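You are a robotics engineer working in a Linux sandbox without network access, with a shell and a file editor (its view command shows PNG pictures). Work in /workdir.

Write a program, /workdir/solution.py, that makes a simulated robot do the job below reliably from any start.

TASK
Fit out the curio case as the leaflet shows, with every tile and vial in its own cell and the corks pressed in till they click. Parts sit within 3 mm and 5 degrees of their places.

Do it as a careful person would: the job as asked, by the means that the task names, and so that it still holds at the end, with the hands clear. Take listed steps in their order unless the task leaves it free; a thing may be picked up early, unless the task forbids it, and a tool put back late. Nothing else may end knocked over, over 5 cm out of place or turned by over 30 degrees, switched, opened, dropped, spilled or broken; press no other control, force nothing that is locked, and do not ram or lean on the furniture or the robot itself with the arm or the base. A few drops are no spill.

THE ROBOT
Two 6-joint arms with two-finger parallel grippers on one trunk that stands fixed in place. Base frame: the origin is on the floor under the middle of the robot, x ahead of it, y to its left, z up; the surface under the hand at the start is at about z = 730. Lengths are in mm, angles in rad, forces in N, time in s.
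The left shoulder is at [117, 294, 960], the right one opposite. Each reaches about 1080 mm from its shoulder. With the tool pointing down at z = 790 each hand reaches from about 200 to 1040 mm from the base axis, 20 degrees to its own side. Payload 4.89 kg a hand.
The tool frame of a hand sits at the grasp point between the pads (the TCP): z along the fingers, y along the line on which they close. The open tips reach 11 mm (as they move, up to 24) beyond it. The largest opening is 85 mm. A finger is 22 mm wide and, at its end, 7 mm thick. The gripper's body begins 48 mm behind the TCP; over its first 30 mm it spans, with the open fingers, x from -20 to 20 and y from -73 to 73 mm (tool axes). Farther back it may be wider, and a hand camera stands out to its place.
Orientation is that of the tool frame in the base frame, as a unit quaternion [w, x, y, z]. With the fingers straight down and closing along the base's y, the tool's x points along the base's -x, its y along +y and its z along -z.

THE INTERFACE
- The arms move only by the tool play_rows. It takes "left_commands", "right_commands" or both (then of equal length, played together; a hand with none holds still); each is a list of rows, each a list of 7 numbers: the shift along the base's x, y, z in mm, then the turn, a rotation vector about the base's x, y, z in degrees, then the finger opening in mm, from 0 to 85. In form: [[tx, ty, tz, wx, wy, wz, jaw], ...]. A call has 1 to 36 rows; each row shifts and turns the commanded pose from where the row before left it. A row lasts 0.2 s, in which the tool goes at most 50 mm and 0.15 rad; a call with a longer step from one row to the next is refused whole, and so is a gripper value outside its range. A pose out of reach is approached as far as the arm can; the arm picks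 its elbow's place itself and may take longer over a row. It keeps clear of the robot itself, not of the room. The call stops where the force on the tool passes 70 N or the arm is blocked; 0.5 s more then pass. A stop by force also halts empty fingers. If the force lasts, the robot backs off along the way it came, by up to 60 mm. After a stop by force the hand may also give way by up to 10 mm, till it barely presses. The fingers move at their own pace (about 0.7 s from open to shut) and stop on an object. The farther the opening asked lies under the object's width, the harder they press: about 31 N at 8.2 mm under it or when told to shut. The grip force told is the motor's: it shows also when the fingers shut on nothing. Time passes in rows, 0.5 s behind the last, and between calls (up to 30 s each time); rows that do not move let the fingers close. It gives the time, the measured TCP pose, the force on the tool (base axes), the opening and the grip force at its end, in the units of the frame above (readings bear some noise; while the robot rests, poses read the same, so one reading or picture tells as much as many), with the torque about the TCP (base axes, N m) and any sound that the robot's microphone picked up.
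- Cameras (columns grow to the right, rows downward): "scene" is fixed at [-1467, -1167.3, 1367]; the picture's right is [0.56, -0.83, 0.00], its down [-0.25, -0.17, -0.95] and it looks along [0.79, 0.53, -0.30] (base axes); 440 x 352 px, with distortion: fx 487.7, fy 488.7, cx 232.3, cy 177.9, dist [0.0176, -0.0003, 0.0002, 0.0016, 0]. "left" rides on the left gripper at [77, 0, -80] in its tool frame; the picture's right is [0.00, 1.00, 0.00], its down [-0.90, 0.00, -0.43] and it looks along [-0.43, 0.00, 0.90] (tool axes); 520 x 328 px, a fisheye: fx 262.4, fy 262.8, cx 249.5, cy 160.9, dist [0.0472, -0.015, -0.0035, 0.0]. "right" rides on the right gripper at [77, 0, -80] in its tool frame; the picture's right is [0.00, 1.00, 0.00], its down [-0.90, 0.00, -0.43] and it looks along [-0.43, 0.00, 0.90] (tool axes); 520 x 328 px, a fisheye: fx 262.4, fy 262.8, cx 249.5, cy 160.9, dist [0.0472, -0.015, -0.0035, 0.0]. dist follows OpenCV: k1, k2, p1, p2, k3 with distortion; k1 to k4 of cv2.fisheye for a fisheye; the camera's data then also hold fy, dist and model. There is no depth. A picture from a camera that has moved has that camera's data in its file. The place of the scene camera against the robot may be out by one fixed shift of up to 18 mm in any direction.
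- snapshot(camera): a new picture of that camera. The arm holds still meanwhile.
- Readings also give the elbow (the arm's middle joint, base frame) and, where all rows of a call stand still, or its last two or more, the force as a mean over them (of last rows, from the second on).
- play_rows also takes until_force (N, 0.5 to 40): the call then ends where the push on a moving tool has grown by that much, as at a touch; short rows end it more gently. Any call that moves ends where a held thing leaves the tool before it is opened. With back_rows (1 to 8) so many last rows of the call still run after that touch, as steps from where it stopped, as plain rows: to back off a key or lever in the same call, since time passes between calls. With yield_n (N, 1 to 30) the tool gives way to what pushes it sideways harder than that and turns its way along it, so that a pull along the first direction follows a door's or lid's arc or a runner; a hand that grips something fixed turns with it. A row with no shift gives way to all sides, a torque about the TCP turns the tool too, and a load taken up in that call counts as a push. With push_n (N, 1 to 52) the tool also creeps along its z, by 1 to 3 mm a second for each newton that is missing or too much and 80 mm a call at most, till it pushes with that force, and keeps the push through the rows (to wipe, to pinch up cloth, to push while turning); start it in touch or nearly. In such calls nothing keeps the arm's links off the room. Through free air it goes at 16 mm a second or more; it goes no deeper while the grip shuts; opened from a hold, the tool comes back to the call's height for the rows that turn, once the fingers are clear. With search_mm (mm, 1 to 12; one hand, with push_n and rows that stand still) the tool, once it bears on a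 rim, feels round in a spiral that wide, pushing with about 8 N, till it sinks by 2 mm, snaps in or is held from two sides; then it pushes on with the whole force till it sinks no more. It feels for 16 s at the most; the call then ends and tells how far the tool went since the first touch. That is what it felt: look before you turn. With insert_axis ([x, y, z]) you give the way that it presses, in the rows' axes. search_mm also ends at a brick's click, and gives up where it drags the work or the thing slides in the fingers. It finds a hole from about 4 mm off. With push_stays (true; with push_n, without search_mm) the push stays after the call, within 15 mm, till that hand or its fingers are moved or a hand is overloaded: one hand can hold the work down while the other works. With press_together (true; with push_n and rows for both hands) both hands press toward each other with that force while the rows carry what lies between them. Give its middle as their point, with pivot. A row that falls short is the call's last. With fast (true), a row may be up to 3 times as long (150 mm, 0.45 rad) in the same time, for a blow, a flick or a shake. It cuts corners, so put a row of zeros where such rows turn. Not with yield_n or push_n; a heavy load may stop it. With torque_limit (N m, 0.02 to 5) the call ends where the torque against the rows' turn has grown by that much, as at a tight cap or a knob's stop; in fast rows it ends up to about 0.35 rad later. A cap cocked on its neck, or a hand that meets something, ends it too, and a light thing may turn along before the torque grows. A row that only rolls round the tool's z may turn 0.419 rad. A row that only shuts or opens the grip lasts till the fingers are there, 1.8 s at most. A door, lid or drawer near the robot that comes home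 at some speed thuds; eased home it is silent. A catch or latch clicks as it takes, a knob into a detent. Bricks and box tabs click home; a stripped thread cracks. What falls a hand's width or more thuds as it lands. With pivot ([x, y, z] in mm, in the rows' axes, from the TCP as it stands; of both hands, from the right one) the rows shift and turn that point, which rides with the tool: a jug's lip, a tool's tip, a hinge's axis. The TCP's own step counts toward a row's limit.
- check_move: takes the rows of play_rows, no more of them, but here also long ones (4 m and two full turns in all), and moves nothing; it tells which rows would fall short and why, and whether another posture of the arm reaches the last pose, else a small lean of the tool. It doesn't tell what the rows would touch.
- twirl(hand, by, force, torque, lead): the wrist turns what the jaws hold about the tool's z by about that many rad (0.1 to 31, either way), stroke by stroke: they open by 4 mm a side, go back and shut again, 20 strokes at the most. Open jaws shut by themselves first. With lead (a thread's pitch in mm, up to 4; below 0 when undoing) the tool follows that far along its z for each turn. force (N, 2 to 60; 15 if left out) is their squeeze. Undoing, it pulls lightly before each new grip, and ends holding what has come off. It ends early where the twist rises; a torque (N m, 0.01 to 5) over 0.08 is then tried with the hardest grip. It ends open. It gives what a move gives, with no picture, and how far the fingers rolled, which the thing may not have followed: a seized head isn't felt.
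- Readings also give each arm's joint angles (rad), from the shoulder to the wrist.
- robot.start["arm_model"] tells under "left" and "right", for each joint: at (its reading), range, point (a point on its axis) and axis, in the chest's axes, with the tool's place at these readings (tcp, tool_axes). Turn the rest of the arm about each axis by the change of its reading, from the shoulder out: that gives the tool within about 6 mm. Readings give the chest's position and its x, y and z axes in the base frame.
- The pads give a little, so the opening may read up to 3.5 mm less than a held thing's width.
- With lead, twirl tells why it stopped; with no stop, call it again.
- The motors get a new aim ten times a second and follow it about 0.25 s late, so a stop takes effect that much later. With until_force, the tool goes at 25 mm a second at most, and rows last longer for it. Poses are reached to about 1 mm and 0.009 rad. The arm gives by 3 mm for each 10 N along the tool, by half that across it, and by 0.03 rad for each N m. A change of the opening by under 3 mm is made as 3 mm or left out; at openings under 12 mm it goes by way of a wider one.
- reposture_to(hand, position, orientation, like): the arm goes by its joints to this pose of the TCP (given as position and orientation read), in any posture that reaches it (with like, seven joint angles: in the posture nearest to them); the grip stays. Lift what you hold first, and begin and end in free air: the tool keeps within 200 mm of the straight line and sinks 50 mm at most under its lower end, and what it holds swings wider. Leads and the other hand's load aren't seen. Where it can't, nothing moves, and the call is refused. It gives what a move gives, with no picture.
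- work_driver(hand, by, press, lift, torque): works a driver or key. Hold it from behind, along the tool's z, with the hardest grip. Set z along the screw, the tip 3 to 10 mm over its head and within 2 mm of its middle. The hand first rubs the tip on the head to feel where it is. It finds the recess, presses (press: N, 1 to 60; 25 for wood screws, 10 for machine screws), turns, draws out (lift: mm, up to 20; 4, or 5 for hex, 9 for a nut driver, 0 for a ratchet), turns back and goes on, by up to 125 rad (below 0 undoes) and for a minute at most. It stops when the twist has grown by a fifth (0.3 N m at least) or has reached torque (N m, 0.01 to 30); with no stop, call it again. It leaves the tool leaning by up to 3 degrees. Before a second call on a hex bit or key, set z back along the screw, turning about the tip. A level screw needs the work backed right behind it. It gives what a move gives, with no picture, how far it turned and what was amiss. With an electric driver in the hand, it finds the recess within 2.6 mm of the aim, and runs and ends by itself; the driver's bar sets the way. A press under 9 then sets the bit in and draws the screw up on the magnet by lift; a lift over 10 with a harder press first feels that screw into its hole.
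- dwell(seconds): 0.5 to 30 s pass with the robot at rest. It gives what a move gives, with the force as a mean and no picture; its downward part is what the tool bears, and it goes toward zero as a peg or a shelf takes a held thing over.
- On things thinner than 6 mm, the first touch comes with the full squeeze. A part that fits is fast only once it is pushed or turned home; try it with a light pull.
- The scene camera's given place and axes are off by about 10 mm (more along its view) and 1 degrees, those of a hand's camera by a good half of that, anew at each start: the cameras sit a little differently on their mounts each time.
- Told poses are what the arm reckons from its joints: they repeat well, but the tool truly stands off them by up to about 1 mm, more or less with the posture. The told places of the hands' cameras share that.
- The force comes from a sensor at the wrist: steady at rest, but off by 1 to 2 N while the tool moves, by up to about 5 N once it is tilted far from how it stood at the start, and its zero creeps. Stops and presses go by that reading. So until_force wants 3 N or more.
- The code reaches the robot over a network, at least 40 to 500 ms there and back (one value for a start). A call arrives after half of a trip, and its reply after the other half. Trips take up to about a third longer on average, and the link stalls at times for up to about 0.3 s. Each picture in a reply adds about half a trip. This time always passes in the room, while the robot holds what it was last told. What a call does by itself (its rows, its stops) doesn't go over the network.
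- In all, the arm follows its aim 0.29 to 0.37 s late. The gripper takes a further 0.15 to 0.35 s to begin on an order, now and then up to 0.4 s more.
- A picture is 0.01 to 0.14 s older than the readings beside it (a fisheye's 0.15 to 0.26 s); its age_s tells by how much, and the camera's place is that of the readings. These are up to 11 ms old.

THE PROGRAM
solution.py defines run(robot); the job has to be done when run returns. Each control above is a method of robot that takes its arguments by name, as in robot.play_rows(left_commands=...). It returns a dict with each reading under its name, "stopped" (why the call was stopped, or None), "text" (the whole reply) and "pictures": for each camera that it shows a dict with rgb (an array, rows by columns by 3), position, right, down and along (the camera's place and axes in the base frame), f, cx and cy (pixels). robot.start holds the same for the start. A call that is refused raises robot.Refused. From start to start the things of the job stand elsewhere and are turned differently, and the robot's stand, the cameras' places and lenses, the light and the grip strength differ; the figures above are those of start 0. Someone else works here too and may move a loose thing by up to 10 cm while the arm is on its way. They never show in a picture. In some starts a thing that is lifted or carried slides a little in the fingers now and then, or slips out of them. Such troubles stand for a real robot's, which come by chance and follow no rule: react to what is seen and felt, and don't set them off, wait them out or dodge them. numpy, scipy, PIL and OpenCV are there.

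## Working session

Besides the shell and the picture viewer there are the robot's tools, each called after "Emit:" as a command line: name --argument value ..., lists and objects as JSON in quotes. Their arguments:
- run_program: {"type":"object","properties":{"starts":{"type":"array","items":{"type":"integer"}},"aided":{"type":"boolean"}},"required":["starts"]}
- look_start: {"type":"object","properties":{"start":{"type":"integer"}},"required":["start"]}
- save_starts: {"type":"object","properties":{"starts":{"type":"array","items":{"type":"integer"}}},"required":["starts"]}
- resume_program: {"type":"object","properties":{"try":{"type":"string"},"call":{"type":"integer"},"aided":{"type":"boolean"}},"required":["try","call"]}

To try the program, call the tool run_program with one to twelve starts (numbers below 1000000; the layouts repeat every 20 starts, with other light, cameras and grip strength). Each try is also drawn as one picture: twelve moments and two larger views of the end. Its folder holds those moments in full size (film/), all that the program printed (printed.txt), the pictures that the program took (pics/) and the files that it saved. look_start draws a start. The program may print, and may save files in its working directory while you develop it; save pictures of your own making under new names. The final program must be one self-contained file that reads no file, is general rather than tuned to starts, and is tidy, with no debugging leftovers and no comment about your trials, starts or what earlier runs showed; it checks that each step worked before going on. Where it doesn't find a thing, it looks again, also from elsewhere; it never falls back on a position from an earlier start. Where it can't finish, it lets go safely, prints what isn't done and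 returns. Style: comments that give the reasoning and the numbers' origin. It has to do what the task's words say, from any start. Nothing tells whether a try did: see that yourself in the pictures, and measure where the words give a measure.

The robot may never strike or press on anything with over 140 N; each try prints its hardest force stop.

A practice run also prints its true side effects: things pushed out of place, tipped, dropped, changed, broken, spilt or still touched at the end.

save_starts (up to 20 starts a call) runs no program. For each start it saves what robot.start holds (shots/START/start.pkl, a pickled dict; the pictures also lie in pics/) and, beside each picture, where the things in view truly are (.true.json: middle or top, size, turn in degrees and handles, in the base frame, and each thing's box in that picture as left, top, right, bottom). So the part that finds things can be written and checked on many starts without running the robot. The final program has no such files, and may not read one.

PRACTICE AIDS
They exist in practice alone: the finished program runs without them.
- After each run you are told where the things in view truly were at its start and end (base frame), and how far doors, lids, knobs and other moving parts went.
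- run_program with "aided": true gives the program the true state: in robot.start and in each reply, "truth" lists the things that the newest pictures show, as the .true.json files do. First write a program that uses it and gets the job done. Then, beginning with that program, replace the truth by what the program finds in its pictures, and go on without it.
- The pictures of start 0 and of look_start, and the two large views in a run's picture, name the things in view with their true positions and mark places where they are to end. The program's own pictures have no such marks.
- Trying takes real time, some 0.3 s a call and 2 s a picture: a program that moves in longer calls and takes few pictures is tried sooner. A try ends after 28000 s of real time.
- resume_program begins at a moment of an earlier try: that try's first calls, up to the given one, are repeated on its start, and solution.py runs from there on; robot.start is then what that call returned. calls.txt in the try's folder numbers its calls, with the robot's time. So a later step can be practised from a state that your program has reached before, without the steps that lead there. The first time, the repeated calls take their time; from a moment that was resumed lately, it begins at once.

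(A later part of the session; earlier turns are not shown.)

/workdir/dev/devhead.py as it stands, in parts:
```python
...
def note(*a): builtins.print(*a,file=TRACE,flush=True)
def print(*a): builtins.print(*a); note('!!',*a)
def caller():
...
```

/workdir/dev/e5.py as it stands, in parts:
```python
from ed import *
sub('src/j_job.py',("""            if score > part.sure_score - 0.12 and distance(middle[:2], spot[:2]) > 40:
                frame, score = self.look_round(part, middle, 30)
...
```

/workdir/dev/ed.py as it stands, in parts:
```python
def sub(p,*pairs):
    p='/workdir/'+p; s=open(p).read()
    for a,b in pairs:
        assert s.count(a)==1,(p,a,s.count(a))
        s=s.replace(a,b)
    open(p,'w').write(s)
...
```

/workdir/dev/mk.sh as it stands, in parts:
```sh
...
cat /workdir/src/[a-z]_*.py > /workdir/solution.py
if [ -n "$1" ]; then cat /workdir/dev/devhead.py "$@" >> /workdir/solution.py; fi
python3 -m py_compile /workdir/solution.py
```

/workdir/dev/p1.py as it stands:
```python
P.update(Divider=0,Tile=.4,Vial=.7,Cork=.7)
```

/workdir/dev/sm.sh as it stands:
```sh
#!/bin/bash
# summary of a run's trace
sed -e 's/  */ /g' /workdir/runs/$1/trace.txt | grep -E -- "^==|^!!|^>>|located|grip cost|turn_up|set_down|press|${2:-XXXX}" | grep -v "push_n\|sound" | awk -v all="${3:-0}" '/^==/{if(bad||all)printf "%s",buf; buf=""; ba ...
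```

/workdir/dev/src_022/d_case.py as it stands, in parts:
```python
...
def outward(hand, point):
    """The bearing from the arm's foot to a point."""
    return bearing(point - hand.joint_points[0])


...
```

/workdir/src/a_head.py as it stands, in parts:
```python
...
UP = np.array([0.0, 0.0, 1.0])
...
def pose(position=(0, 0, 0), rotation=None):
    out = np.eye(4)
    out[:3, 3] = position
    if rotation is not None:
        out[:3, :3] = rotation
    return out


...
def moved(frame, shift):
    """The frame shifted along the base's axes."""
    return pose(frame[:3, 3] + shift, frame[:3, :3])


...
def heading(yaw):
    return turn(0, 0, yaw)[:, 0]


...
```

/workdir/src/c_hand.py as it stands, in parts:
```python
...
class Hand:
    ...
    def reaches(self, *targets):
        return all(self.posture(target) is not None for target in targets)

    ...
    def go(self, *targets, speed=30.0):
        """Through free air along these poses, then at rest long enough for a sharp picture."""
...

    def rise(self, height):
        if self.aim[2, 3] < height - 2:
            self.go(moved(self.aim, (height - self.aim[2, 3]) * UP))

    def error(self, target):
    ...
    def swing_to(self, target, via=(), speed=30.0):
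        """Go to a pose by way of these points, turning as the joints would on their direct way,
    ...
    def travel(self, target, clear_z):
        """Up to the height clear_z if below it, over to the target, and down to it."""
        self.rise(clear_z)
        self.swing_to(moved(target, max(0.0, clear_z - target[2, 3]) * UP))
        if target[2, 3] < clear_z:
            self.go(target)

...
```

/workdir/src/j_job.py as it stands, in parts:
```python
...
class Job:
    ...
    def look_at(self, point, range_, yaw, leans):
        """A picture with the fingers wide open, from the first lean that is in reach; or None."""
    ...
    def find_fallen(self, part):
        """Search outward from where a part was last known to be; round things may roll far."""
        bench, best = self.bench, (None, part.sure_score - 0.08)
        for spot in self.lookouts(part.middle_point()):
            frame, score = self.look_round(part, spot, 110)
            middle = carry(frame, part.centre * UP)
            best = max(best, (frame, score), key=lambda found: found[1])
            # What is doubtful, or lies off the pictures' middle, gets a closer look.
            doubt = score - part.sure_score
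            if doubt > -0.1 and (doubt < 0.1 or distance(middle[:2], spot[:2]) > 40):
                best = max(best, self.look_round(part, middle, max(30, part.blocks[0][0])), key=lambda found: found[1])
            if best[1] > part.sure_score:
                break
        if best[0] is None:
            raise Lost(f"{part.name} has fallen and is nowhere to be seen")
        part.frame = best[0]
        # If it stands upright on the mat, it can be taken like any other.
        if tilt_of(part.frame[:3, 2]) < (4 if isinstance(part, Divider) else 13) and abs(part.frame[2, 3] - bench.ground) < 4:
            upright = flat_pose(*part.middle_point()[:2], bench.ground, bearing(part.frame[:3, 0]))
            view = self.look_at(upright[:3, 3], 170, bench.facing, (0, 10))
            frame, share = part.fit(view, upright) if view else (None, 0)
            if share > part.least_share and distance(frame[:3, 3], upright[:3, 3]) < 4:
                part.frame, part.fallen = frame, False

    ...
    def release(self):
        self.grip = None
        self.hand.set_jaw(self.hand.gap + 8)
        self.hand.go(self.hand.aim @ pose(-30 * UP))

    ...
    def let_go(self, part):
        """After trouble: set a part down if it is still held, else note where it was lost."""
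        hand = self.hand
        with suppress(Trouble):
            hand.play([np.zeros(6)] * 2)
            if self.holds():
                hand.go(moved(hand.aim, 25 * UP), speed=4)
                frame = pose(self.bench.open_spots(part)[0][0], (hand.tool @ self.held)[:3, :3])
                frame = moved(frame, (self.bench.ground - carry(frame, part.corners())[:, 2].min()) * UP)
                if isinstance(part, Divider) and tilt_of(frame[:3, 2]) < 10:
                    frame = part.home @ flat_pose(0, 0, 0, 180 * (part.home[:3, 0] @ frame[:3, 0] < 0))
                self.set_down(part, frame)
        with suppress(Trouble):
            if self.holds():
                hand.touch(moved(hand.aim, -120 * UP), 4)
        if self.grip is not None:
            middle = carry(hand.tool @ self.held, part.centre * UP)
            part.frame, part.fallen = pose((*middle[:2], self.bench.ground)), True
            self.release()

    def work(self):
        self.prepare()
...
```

```bash
cd /workdir/dev; cat > e6.py <<'E'
from ed import *
sub('src/c_hand.py',("""    def rise(self, height):
        if self.aim[2, 3] < height - 2:
            self.go(moved(self.aim, (height - self.aim[2, 3]) * UP))
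""","""    def above(self, target, height):
        \"\"\"A pose raised to at least a height, and drawn in if it would else be out of reach there.\"\"\"
        raised = moved(target, max(0.0, height - target[2, 3]) * UP)
        drawn_in = (moved(raised, -back * heading(outward(self, target[:3, 3]))) for back in range(0, 120, 20))
        return next((nearer for nearer in drawn_in if self.reaches(nearer)), raised)

    def rise(self, height):
        if self.aim[2, 3] < height - 2:
            self.go(self.above(self.aim, height))
"""),
("""        self.swing_to(moved(target, max(0.0, clear_z - target[2, 3]) * UP))
""","""        self.swing_to(self.above(target, clear_z))
"""))
sub('src/j_job.py',("view = self.look_at(upright[:3, 3], 170, bench.facing, (0, 10))","view = self.look_at(upright[:3, 3], 220, bench.facing, (0, 10, 25))"),
("""            part.frame, part.fallen = pose((*middle[:2], self.bench.ground)), True
            self.release()
""","""            part.frame, part.fallen = pose((*middle[:2], self.bench.ground)), True
            with suppress(Trouble):
                self.release()
"""))
sub('dev/devhead.py',("def print(*a): builtins.print(*a); note('!!',*a)","def print(*a): builtins.print(str(a[0])[:700 if 'Traceback' in a[0] or 'File' in a[0] else 130],*a[1:]); note('!!',*a)"))
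E
python3 e6.py; ./mk.sh x6.py p1.py
```

```text
(no output)
```

Emit:
run_program --starts '[1,3,9]'

```text
start 1: the program ran to its end; ended at 4833 s after 1897 calls; force stops 0; side effects: none; picture: runs/025_start1/film.png
truly, at the start (base frame, mm): short divider middle [554.0, -521.0, 751.0], turned -135.0 degrees; short divider middle [580.0, -547.0, 751.0], turned -135.0 degrees; short divider middle [606.0, -573.0, 751.0], turned -135.0 degrees; long divider middle [632.0, -599.0, 751.0], turned -135.0 degrees; long divider middle [659.0, -626.0, 751.0], turned -135.0 degrees; cream reel tile middle [940.0, -56.0, 762.0], turned -128.0 degrees; red die tile middle [948.0, -290.0, 758.0], turned -133.0 degrees; black cog tile middle [884.0, -113.0, 758.0], turned -138.0 degrees; blue knob tile middle [1001.0, -116.0, 762.0], turned -130.0 degrees; yellow marble tile middle [827.0, -169.0, 762.0], turned -135.0 degrees; purple thimble tile middle [944.0, -173.0, 760.0], turned -140.0 degrees; green acorn tile middle [1061.0, -176.0, 764.0], turned -132.0 degrees; orange compass tile middle [888.0, -229.0, 757.0], turned -137.0 degrees; teal bead tile middle [1004.0, -233.0, 761.0], turned -129.0 degrees; red pigment vial middle [523.0, -452.0, 767.0], turned -135.0 degrees; blue pigment vial middle [481.0, -495.0, 767.0], turned -135.0 degrees
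truly, at the end (base frame, mm): short divider middle [771.0, -367.0, 755.0], turned 135.0 degrees; short divider middle [806.0, -332.0, 755.0], turned 135.0 degrees; short divider middle [736.0, -402.0, 755.0], turned 135.0 degrees; long divider middle [789.0, -384.0, 755.0], turned -135.0 degrees; long divider middle [753.0, -349.0, 755.0], turned -135.0 degrees; cream reel tile middle [789.0, -420.0, 766.0], turned 135.0 degrees; red die tile middle [754.0, -455.0, 762.0], turned -135.0 degrees; black cog tile middle [824.0, -315.0, 762.0], turned -134.0 degrees; blue knob tile middle [789.0, -349.0, 766.0], turned -135.0 degrees; yellow marble tile middle [754.0, -385.0, 766.0], turned -135.0 degrees; purple thimble tile middle [788.0, -279.0, 764.0], turned -133.0 degrees; green acorn tile middle [754.0, -314.0, 768.0], turned -135.0 degrees; orange compass tile middle [719.0, -349.0, 761.0], turned -135.0 degrees; teal bead tile middle [683.0, -385.0, 765.0], turned -134.0 degrees; red pigment vial middle [860.0, -349.0, 771.0], turned -128.0 degrees; blue pigment vial middle [825.0, -385.0, 771.0], turned -143.0 degrees
the tile for row 1, column 3: INJECTED
the tile for row 1, column 3: the fingers met something
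the tile for row 1, column 3: the fingers did not shut on it
the tile for row 1, column 3: the fingers met something
the tile for row 2, column 2: INJECTED
the tile for row 2, column 1: it was not where it had been seen
the tile for row 3, column 4: INJECTED
the tile for row 3, column 3: INJECTED
the tile for row 3, column 2: INJECTED
the tile for row 3, column 1: INJECTED
the vial for row 2, column 4: INJECTED
the vial for row 1, column 2: INJECTED
the vial for row 1, column 1: INJECTED
the cork for row 2, column 4: INJECTED
the cork for row 1, column 2: INJECTED
the cork for row 1, column 2: the fingers did not shut on it
the cork for row 1, column 1: INJECTED
The case is fitted out.

start 3: the program ran to its end; ended at 2917 s after 1302 calls; force stops 0; side effects: cur cork on the floor; picture: runs/025_start3/film.png
truly, at the start (base frame, mm): short divider middle [554.0, -521.0, 751.0], turned -135.0 degrees; short divider middle [580.0, -547.0, 751.0], turned -135.0 degrees; short divider middle [606.0, -573.0, 751.0], turned -135.0 degrees; long divider middle [632.0, -599.0, 751.0], turned -135.0 degrees; long divider middle [659.0, -626.0, 751.0], turned -135.0 degrees; cream reel tile middle [940.0, -56.0, 762.0], turned -128.0 degrees; red die tile middle [948.0, -290.0, 758.0], turned -133.0 degrees; black cog tile middle [884.0, -113.0, 758.0], turned -138.0 degrees; blue knob tile middle [1001.0, -116.0, 762.0], turned -130.0 degrees; yellow marble tile middle [827.0, -169.0, 762.0], turned -135.0 degrees; purple thimble tile middle [944.0, -173.0, 760.0], turned -140.0 degrees; green acorn tile middle [1061.0, -176.0, 764.0], turned -132.0 degrees; orange compass tile middle [888.0, -229.0, 757.0], turned -137.0 degrees; teal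 bead tile middle [1004.0, -233.0, 761.0], turned -129.0 degrees; red pigment vial middle [523.0, -452.0, 767.0], turned -135.0 degrees; blue pigment vial middle [481.0, -495.0, 767.0], turned -135.0 degrees
truly, at the end (base frame, mm): short divider middle [736.0, -403.0, 755.0], turned 135.0 degrees; short divider middle [807.0, -332.0, 755.0], turned 135.0 degrees; short divider middle [772.0, -367.0, 755.0], turned 135.0 degrees; long divider middle [789.0, -385.0, 755.0], turned -135.0 degrees; long divider middle [754.0, -350.0, 755.0], turned -135.0 degrees; cream reel tile middle [789.0, -421.0, 766.0], turned -135.0 degrees; red die tile middle [754.0, -456.0, 762.0], turned -136.0 degrees; black cog tile middle [824.0, -315.0, 762.0], turned -135.0 degrees; blue knob tile middle [789.0, -349.0, 766.0], turned 45.0 degrees; yellow marble tile middle [755.0, -385.0, 766.0], turned -135.0 degrees; purple thimble tile middle [789.0, -279.0, 764.0], turned -135.0 degrees; green acorn tile middle [754.0, -315.0, 768.0], turned 135.0 degrees; orange compass tile middle [719.0, -350.0, 761.0], turned -135.0 degrees; teal bead tile middle [683.0, -386.0, 765.0], turned -135.0 degrees; red pigment vial middle [860.0, -350.0, 771.0], turned -132.0 degrees; blue pigment vial middle [824.0, -385.0, 771.0], turned -149.0 degrees
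the tile for row 2, column 3: it was not where it had been seen
the tile for row 2, column 2: it slipped out of the fingers
the tile for row 2, column 2: it slipped out of the fingers
the tile for row 3, column 4: INJECTED
the tile for row 3, column 2: INJECTED
the vial for row 2, column 4: INJECTED
the vial for row 1, column 2: INJECTED
the vial for row 1, column 1: INJECTED
the cork for row 2, column 4: INJECTED
the cork for row 2, column 4: the fingers met something
the cork for row 2, column 4: the fingers met something
the cork for row 2, column 4: the fingers met something
the cork for row 2, column 4: the fingers met something
the cork for row 2, column 4: the fingers met something
the cork for row 2, column 4: the fingers met something
the cork for row 2, column 4: the fingers met something
the cork for row 2, column 4: the fingers met something
the cork for row 2, column 4: the fingers did not shut on it
Stopped: the cork for row 2, column 4 could not be put in. Not done: the cork for row 2, column 4, the cork for row 1, column 2, t

start 9: the program ran to its end; ended at 3175 s after 1349 calls; force stops 0; side effects: none; picture: runs/025_start9/film.png
truly, at the start (base frame, mm): short divider middle [554.0, -521.0, 751.0], turned -135.0 degrees; short divider middle [580.0, -547.0, 751.0], turned -135.0 degrees; short divider middle [606.0, -573.0, 751.0], turned -135.0 degrees; long divider middle [632.0, -599.0, 751.0], turned -135.0 degrees; long divider middle [659.0, -626.0, 751.0], turned -135.0 degrees; cream reel tile middle [940.0, -56.0, 762.0], turned -128.0 degrees; red die tile middle [948.0, -290.0, 758.0], turned -133.0 degrees; black cog tile middle [884.0, -113.0, 758.0], turned -138.0 degrees; blue knob tile middle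 [1001.0, -116.0, 762.0], turned -130.0 degrees; yellow marble tile middle [827.0, -169.0, 762.0], turned -135.0 degrees; purple thimble tile middle [944.0, -173.0, 760.0], turned -140.0 degrees; green acorn tile middle [1061.0, -176.0, 764.0], turned -132.0 degrees; orange compass tile middle [888.0, -229.0, 757.0], turned -137.0 degrees; teal bead tile middle [1004.0, -233.0, 761.0], turned -129.0 degrees; red pigment vial middle [523.0, -452.0, 767.0], turned -135.0 degrees; blue pigment vial middle [481.0, -495.0, 767.0], turned -135.0 degrees
truly, at the end (base frame, mm): short divider middle [737.0, -403.0, 755.0], turned 135.0 degrees; short divider middle [807.0, -332.0, 755.0], turned 135.0 degrees; short divider middle [772.0, -367.0, 755.0], turned 135.0 degrees; long divider middle [754.0, -350.0, 755.0], turned -135.0 degrees; long divider middle [790.0, -385.0, 755.0], turned -135.0 degrees; cream reel tile middle [789.0, -420.0, 766.0], turned -135.0 degrees; red die tile middle [754.0, -456.0, 762.0], turned -136.0 degrees; black cog tile middle [825.0, -315.0, 762.0], turned -134.0 degrees; blue knob tile middle [790.0, -350.0, 766.0], turned -135.0 degrees; yellow marble tile middle [754.0, -385.0, 766.0], turned -135.0 degrees; purple thimble tile middle [789.0, -279.0, 764.0], turned -135.0 degrees; green acorn tile middle [755.0, -315.0, 768.0], turned -134.0 degrees; orange compass tile middle [719.0, -350.0, 761.0], turned -135.0 degrees; teal bead tile middle [683.0, -385.0, 765.0], turned -135.0 degrees; red pigment vial middle [861.0, -350.0, 771.0], turned -135.0 degrees; blue pigment vial middle [825.0, -386.0, 771.0], turned -116.0 degrees
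the tile for row 1, column 4: INJECTED
the tile for row 1, column 3: INJECTED
the tile for row 2, column 3: INJECTED
the tile for row 3, column 3: INJECTED
the tile for row 3, column 1: INJECTED
the vial for row 1, column 2: INJECTED
the cork for row 2, column 4: INJECTED
the cork for row 1, column 2: INJECTED
the cork for row 1, column 1: INJECTED
the cork for row 1, column 1: it slipped out of the fingers
The case is fitted out.
```

```bash
cd /workdir/dev; short(){ sed -E -e 's/ yaw [-0-9.]+//g' -e 's/located \[[^]]*\]/loc/' -e 's/\.[0-9]+( |\])/\1/g' -e 's/ grip cost/ g/' -e 's/the (tile|vial|cork) for row /\1 /' | grep -v "press\|set_down\|^!!.*INJ"; }; ./sm.sh 025_start1 | sed -E 's/score 0\./s/' | short | head -120 | tr '\n' '|' | sed 's/|==/\n==/g'
```

```text
== tile 1, column 3| g 0 w(12.0, 33.0) lean 20>20 cam -128>-135 goal [260 854 744] tilt 0 0.1s|>> injected drop [500 805 868 ] -35
== tile 1, column 3| loc tilt 96 mid [511 738. 761] s45| loc tilt 142 mid [507 725 769] s41| loc tilt 111 mid [510 732 762] s46| loc tilt 141 mid [507 725 770] s43| g 80 w(12.0, 33.0) lean 12>20 cam 8>45 goal [617 704 764] tilt 100 0.3s|!! tile 1, column 3: the fingers met something
== tile 1, column 3| loc tilt 145 mid [506 722 770] s42| loc tilt 138 mid [505 723 770 ] s42| loc tilt 125 mid [509 731 766] s47| loc tilt 139 mid [503 725 772 ] s41| g 0 w(12.0, 33.0) lean 10>20 cam 151>-45 goal [ 38 915 764] tilt 100 0.3s|!! tile 1, column 3: the fingers did not shut on it
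== tile 1, column 3| loc tilt 153 mid [521 715 772] s51| loc tilt 127 mid [511 704 768] s50| g 0 w(12.0, 33.0) lean 24>45 cam 3>-45 goal [ 21 765 762] tilt 90 0.5s|!! tile 1, column 3: the fingers met something
== tile 1, column 3| loc tilt 20 mid [529 731 756] s52| loc tilt 20 mid [529 730 757] s47| g 0 w(12.0, 33.0) lean 20>0 cam 89>15 goal [458 877 740] tilt 0 0.6s
== tile 1, column 3| loc tilt 10 mid [460 877 753] s73| g 0 w(12.0, 33.0) lean 0>0 cam 14>45 goal [260 854 744] tilt 0 0.1s
== tile 2, column 2| g 50 w(12.0, 33.0) lean 30>30 cam -130>-135 goal [310 804 744] tilt 0 0.5s|>> injected drop [319 800 876 ] 28
== tile 2, column 2| loc tilt 109 mid [441 756 762] s75| loc tilt 111 mid [441 756 761 ] s83| g 150 w(40.0, 46.0) lean 9>20 cam -130>-45 goal [453 713 764] tilt 100 0.3s
== tile 2, column 2| loc tilt 110 mid [454 698 762 ] s90| g 30 w(12.0, 33.0) lean 51>45 cam 135>15 goal [451 702 746] tilt 15 0.1s
== tile 2, column 2| loc tilt 0 mid [453 703 750] s61| g 0 w(12.0, 33.0) lean 0>0 cam 16>45 goal [310 804 744] tilt 0 0.1s
== tile 2, column 1| g 0 w(12.0, 33.0) lean 0>0 cam 42>45 goal [360 805 744] tilt 0 0.1s|!! tile 2, column 1: it was not where it had been seen
== tile 3, column 4| g 0 w(12.0, 33.0) lean 20>20 cam -128>-135 goal [210 754 744] tilt 0 0.1s|>> injected drop [550 858 854 ] -35
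== tile 3, column 4| loc tilt 3 mid [552 858 751] s77| g 0 w(12.0, 33.0) lean 20>20 cam -128>-135 goal [210 754 744] tilt 0 0.1s
== tile 3, column 3| g 0 w(12.0, 33.0) lean 0>0 cam 43>45 goal [260 754 744] tilt 0 0.1s|>> injected drop [344 691 850 ] 0
== tile 3, column 3| loc tilt 2 mid [409 691 750] s55| loc tilt 7 mid [410 691 752 ] s54| g 0 w(12.0, 33.0) lean 0>0 cam 42>45 goal [260 754 744] tilt 0 0.1s
== tile 3, column 2| g 50 w(12.0, 33.0) lean 45>45 cam -134>-135 goal [310 754 744] tilt 0 0.8s|>> injected drop [360 691 849 ] 0
== tile 3, column 2| loc tilt 1 mid [428 721 750] s63| loc tilt 2 mid [428 720 751] s62| g 0 w(12.0, 33.0) lean 0>0 cam 44>45 goal [310 754 744] tilt 0 0.1s
== tile 3, column 1| g 0 w(12.0, 33.0) lean 20>20 cam -140>-135 goal [360 755 744] tilt 0 0.1s|>> injected drop [384 756 873 ] -35
== tile 3, column 1| loc tilt 1 mid [441 756 751] s77| loc tilt 2 mid [442 755 751] s79| g 0 w(12.0, 33.0) lean 0>0 cam 41>45 goal [360 755 744] tilt 0 0.0s
== vial 2, column 4| g 0 w(20.0, 26.0) lean 0>0 cam 15>15 goal [210 804 744] tilt 0 0.1s|>> injected drop [211 805 852 ] 0
== vial 2, column 4| loc tilt 92 mid [146 803 752] s81| loc tilt 96 mid [146 804 753] s84| g 50 w(20.0, 26.0) lean 10>0 cam 44>-45 goal [ 38 924 756] tilt 90 0.2s
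== vial 2, column 4| loc tilt 92 mid [ 39 904 753] s84| g 50 w(20.0, 26.0) lean 17>0 cam -45>-45 goal [ 38 924 752] tilt 90 0.3s
== vial 2, column 4| loc tilt 95 mid [ 37 905 752] s83| g 50 w(20.0, 26.0) lean 11>0 cam -45>-45 goal [ 38 924 756] tilt 90 0.3s
== vial 2, column 4| loc tilt 93 mid [ 40 905 753] s84| g 80 w(20.0, 26.0) lean 48>45 cam 137>-15 goal [ 38 905 740] tilt 0 0.2s
== vial 2, column 4| loc tilt 3 mid [ 39 909 760] s63| g 0 w(20.0, 26.0) lean 0>0 cam -15>-15 goal [210 804 744] tilt 0 0.1s
== vial 1, column 2| g 0 w(20.0, 26.0) lean 0>0 cam -15>-15 goal [310 854 744] tilt 0 0.1s|>> injected drop [310. 854 857 ] 0
== vial 1, column 2| loc tilt 3 mid [305 900 760] s54| loc tilt 2 mid [306 901 761] s59| g 0 w(20.0, 26.0) lean 0>0 cam 15>15 goal [310 854 744] tilt 0 0.1s
== vial 1, column 1| g 0 w(20.0, 26.0) lean 0>0 cam 15>15 goal [360 855 744] tilt 0 0.1s|>> injected drop [159 853 857 ] 0
== vial 1, column 1| loc tilt 3 mid [141 789 760] s57| loc tilt 2 mid [141 789 761] s58| g 0 w(20.0, 26.0) lean 0>0 cam 15>15 goal [360 855 744] tilt 0 0.1s
== cork 2, column 4| g 0 w(13.5, 19.5) lean 0>0 cam 15>15 goal [210 804 788] tilt 0 0.1s|>> injected drop [199 702 875 ] 28
== cork 2, column 4| loc tilt 89 mid [261 695 748] s85| loc tilt 108 mid [261 695 749] s82| g 30 w(13.5, 19.5) lean 1>0 cam -5>45 goal [106 684 752] tilt 90 0.3s
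== cork 2, column 4| loc tilt 86 mid [118 684 748] s86| g 50 w(13.5, 19.5) lean 41>45 cam -135>-135 goal [105 684 740] tilt 0 0.2s
== cork 2, column 4| loc tilt 8 mid [102 684 751] s81| g 0 w(13.5, 19.5) lean 0>0 cam 15>15 goal [210 804 788] tilt 0 0.1s
== cork 1, column 2| g 0 w(13.5, 19.5) lean 0>0 cam 15>15 goal [310 854 788] tilt 0 0.1s|
```

```bash
cd /workdir/dev; cat > sh.sh <<'E'
#!/bin/bash
./sm.sh $1 | sed -E 's/score 0\./s/' | sed -E -e 's/ yaw [-0-9.]+//g' -e 's/located \[[^]]*\]/loc/' -e 's/\.[0-9]+( |\])/\1/g' -e 's/ grip cost/ g/' -e 's/the (tile|vial|cork) for row /\1 /' -e 's/, column /,/' -e 's/ [0-9.]+s$//' | grep -v "press\|set_down\|^!!.*INJ" | tr '\n' '|' | sed 's/|==/\n==/g'; echo
E
chmod +x sh.sh; ./sh.sh 025_start3 | cut -c1-420
```

```text
== tile 2,3| g 0 w(12.0, 33.0) lean 0>0 cam 47>45 goal [260 805 744] tilt 0|!! tile 2,3: it was not where it had been seen
== tile 2,2| g 50 w(12.0, 33.0) lean 30>30 cam -130>-135 goal [310 805 744] tilt 0|!! tile 2,2: it slipped out of the fingers
== tile 2,2| loc tilt 0 mid [603 816 750] s00| loc tilt 82 mid [586 796 763 ] s76| loc tilt 81 mid [585 798 764] s86| g 150 w(40.0, 46.0) lean 22>45 cam 53>-135 goal [456 702 746] tilt 15|!! tile 2,2: it slipped out of the fingers
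== tile 2,2| loc tilt 0 mid [458 701 750] s65| g 0 w(12.0, 33.0) lean 0>0 cam 44>45 goal [310 805 744] tilt 0
== tile 3,4| g 0 w(12.0, 33.0) lean 20>20 cam -128>-135 goal [210 754 744] tilt 0|>> injected drop [446 841 873] 28
== tile 3,4| loc tilt 2 mid [524 863 751] s76| loc tilt 0 mid [523 863 751] s82| g 0 w(12.0, 33.0) lean 20>20 cam -129>-135 goal [210 754 744] tilt 0
== tile 3,2| g 50 w(12.0, 33.0) lean 45>45 cam -133>-135 goal [310 755 744] tilt 0|>> injected drop [298 755 850 ] 0
== tile 3,2| loc tilt 118 mid [353 670 761] s74| loc tilt 117 mid [352 669 761] s79| g 30 w(12.0, 33.0) lean 28>60 cam 144>15 goal [448 675 760] tilt 30
== tile 3,2| loc tilt 2 mid [447 674 752] s60| g 0 w(12.0, 33.0) lean 0>0 cam 15>45 goal [310 755 744] tilt 0
== vial 2,4| g 0 w(20.0, 26.0) lean 0>0 cam 15>15 goal [210 804 744] tilt 0|>> injected drop [180 803 852 ] 0
== vial 2,4| loc tilt 4 mid [145 749 761] s57| loc tilt 3 mid [145 750 761] s60| g 0 w(20.0, 26.0) lean 0>0 cam -15>-15 goal [210 804 744] tilt 0
== vial 1,2| g 0 w(20.0, 26.0) lean 0>0 cam -15>-15 goal [310 855 744] tilt 0|>> injected drop [228 899 881 ] -35
== vial 1,2| loc tilt 6 mid [177 923 761] s65| loc tilt 3 mid [177 923 760] s64| g 0 w(20.0, 26.0) lean 0>0 cam -15>-15 goal [310 855 744] tilt 0
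== vial 1,1| g 0 w(20.0, 26.0) lean 0>0 cam 15>15 goal [360 855 744] tilt 0|>> injected drop [408 857 881 ] -35
== vial 1,1| loc tilt 57 mid [ 414. 1010 753] s26| loc tilt 163 mid [ 382 1014 775] s26| loc tilt 66 mid [389 845 774] s21| loc tilt 86 mid [392 868 775] s23| loc tilt 7 mid [345 701 762] s46| loc tilt 3 mid [344 701 761] s64| g 0 w(20.0, 26.0) lean 0>0 cam 15>15 goal [360 855 744] tilt 0
== cork 2,4| g 0 w(13.5, 19.5) lean 0>0 cam 15>15 goal [210 804 788] tilt 0|>> injected drop [159 729 877 ] -35
== cork 2,4| loc tilt 84 mid [198 702 748] s80| loc tilt 78 mid [198 702 749] s81| g 0 w(13.5, 19.5) lean 33>45 cam 26>-135 goal [117 689 740] tilt 0|!! cork 2,4: the fingers met something
== cork 2,4| loc tilt 88 mid [198 702 748] s81| g 0 w(13.5, 19.5) lean 43>45 cam 23>-135 goal [117 689 740] tilt 0|!! cork 2,4: the fingers met something
== cork 2,4| loc tilt 86 mid [198 702 749] s81| g 0 w(13.5, 19.5) lean 42>45 cam 23>-135 goal [117 689 740] tilt 0|!! cork 2,4: the fingers met something
== cork 2,4| loc tilt 86 mid [198 702 748] s82| g 0 w(13.5, 19.5) lean 41>45 cam 23>-135 goal [117 689 740] tilt 0|!! cork 2,4: the fingers met something
== cork 2,4| loc tilt 78 mid [198 702 749] s81| g 0 w(13.5, 19.5) lean 33>45 cam 23>-135 goal [117 689 740] tilt 0|!! cork 2,4: the fingers met something
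== cork 2,4| loc tilt 87 mid [198 702 748] s81| g 0 w(13.5, 19.5) lean 42>45 cam 23>-135 goal [117 689 740] tilt 0|!! cork 2,4: the fingers met something
== cork 2,4| loc tilt 82 mid [198 702 749] s81| g 0 w(13.5, 19.5) lean 38>45 cam 12>-135 goal [117 689 740] tilt 0|!! cork 2,4: the fingers met something
== cork 2,4| loc tilt 80 mid [198 702 749] s81| g 0 w(13.5, 19.5) lean 36>45 cam 18>-135 goal [117 689 740] tilt 0|!! cork 2,4: the fingers met something
== cork 2,4| loc tilt 80 mid [198 702 749] s81| g 50 w(13.5, 19.5) lean 38>45 cam 34>-135 goal [117 689 740] tilt 0|!! cork 2,4: the fingers did not shut on it
== cork 2,4| loc tilt 86 mid [252 713 749] s77| loc tilt 92 mid [252 713 749 ] s77| g 50 w(13.5, 19.5) lean 43>45 cam 137>-45 goal [117 699 752] tilt 90
== cork 2,4| loc tilt 80 mid [117 687 748] s86| g 50 w(13.5, 19.5) lean 35>45 cam -47>-135 goal [117 689 740] tilt 0|!! Stopped: cork 2,4 could not be put in. Not done: the cork for row 2, column 4, the cork for row 1, column 2, the cork|
```

```bash
cd /workdir; ls; ls src dev; wc -l src/*; cat dev/mk.sh; cat dev/sh.sh; cat dev/x6.py; cat dev/p1.py
```

```text
__pycache__
dev
montage.py
pics
runs
shots
solution.py
src
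start0
truths.txt
dev:
base.py
cal0.py
cam.py
devhead.py
dims.py
e1.py
e2.py
e3.py
e4.py
e5.py
e6.py
ed.py
ev.sh
fl.py
lib.py
m5.npy
m5b.npy
mk.sh
orth.py
p1.py
q5.npy
sh.sh
show.py
sm.sh
src_022
src_old
t1.py
t10.py
t11.py
t12.py
t13.py
t14.py
t15.py
t16.py
t17.py
t18.py
t19.py
t2.py
t20.py
t21.py
t3.py
t4.py
t5.py
t6.py
t7.py
t8.py
t9.py
tr.sh
x0.py
x1.py
x2.py
x3.py
x4.py
x5.py
x6.py

src:
a_head.py
b_view.py
c_hand.py
d_case.py
e_parts.py
f_leaflet.py
g_bench.py
h_lost.py
i_seat.py
j_job.py
   120 src/a_head.py
   290 src/b_view.py
   181 src/c_hand.py
   188 src/d_case.py
   250 src/e_parts.py
    73 src/f_leaflet.py
    91 src/g_bench.py
   167 src/h_lost.py
    93 src/i_seat.py
   488 src/j_job.py
  1941 total
#!/bin/bash
# build solution.py from the sources (+ an optional experiment that overrides run)
cat /workdir/src/[a-z]_*.py > /workdir/solution.py
if [ -n "$1" ]; then cat /workdir/dev/devhead.py "$@" >> /workdir/solution.py; fi
python3 -m py_compile /workdir/solution.py
#!/bin/bash
./sm.sh $1 | sed -E 's/score 0\./s/' | sed -E -e 's/ yaw [-0-9.]+//g' -e 's/located \[[^]]*\]/loc/' -e 's/\.[0-9]+( |\])/\1/g' -e 's/ grip cost/ g/' -e 's/the (tile|vial|cork) for row /\1 /' -e 's/, column /,/' -e 's/ [0-9.]+s$//' | grep -v "press\|set_down\|^!!.*INJ" | tr '\n' '|' | sed 's/|==/\n==/g'; echo
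# recovery test: the whole job, with drops injected by opening the fingers
ARM={'rows':None}; SEEN=set(); RNG=[None]
_play2=Hand.play
def play2(self,steps,**o):
    job=JOB[0]
    if ARM['rows'] is not None and job.grip is not None and self is job.hand and self.jaw==0:
        if ARM['rows']<len(steps):
            n=0 if o else ARM['rows']; ARM['rows']=None; steps=list(steps)
            rows=[[*map(float,s),0.0] for s in steps[:n]]
            high=self.at[2]+sum(s[2] for s in steps[:n])>job.bench.ground+95
            if ARM['tilt'] and high:
                ax=self.tool[:3,ARM['axis']]*ARM['tilt']/8; rows+=[[0,0,3,*map(float,ax),0.0]]*8
            for i in range(0,len(rows),30): self.read(self.robot.play_rows(right_commands=rows[i:i+30]))
            self.read(self.robot.play_rows(right_commands=[[*map(float,s*(1,1,0,0,0,0)*(not o)),self.gap+12] for s in (steps[n:]+[np.zeros(6)]*8)[:8]]))
            self.aim=self.tool.copy(); note('>> injected drop',uvz(self.at),ARM['tilt']*high)
            _play2(self,[np.r_[0,0,8.,0,0,0]]*4); _play2(self,[np.zeros(6)]*5)
            raise Trouble('INJECTED')
        ARM['rows']-=len(steps)
    return _play2(self,steps,**o)
Hand.play=play2
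_adv=Job.advance
def adv(self,part):
    if RNG[0] is None: RNG[0]=np.random.default_rng(int(self.hands[0].joint_zero[0]*1000+self.hands[1].joint_zero[1]*10000)%100000+SEED)
    rng=RNG[0]; ARM['rows']=None; i=self.bench.parts.index(part)
    if i>=LAST: raise Lost('end of test')
    if part not in SEEN:
        SEEN.add(part); kind=type(part).__name__
        if rng.random()<P[kind]:
            d=distance(part.frame[:3,3],(self.bench.case@part.seat)[:3,3])
            ARM.update(rows=int(5+rng.uniform(0,1)*(d/10+(45 if kind=='Divider' else 14))),tilt=rng.choice(TILTS),axis=0 if kind=='Divider' else 1)
    return _adv(self,part)
Job.advance=adv
SEED=0; LAST=20; TILTS=[0,0,28,-35]; P=dict(Divider=.6,Tile=.35,Vial=.6,Cork=.6)
P.update(Divider=0,Tile=.4,Vial=.7,Cork=.7)
```

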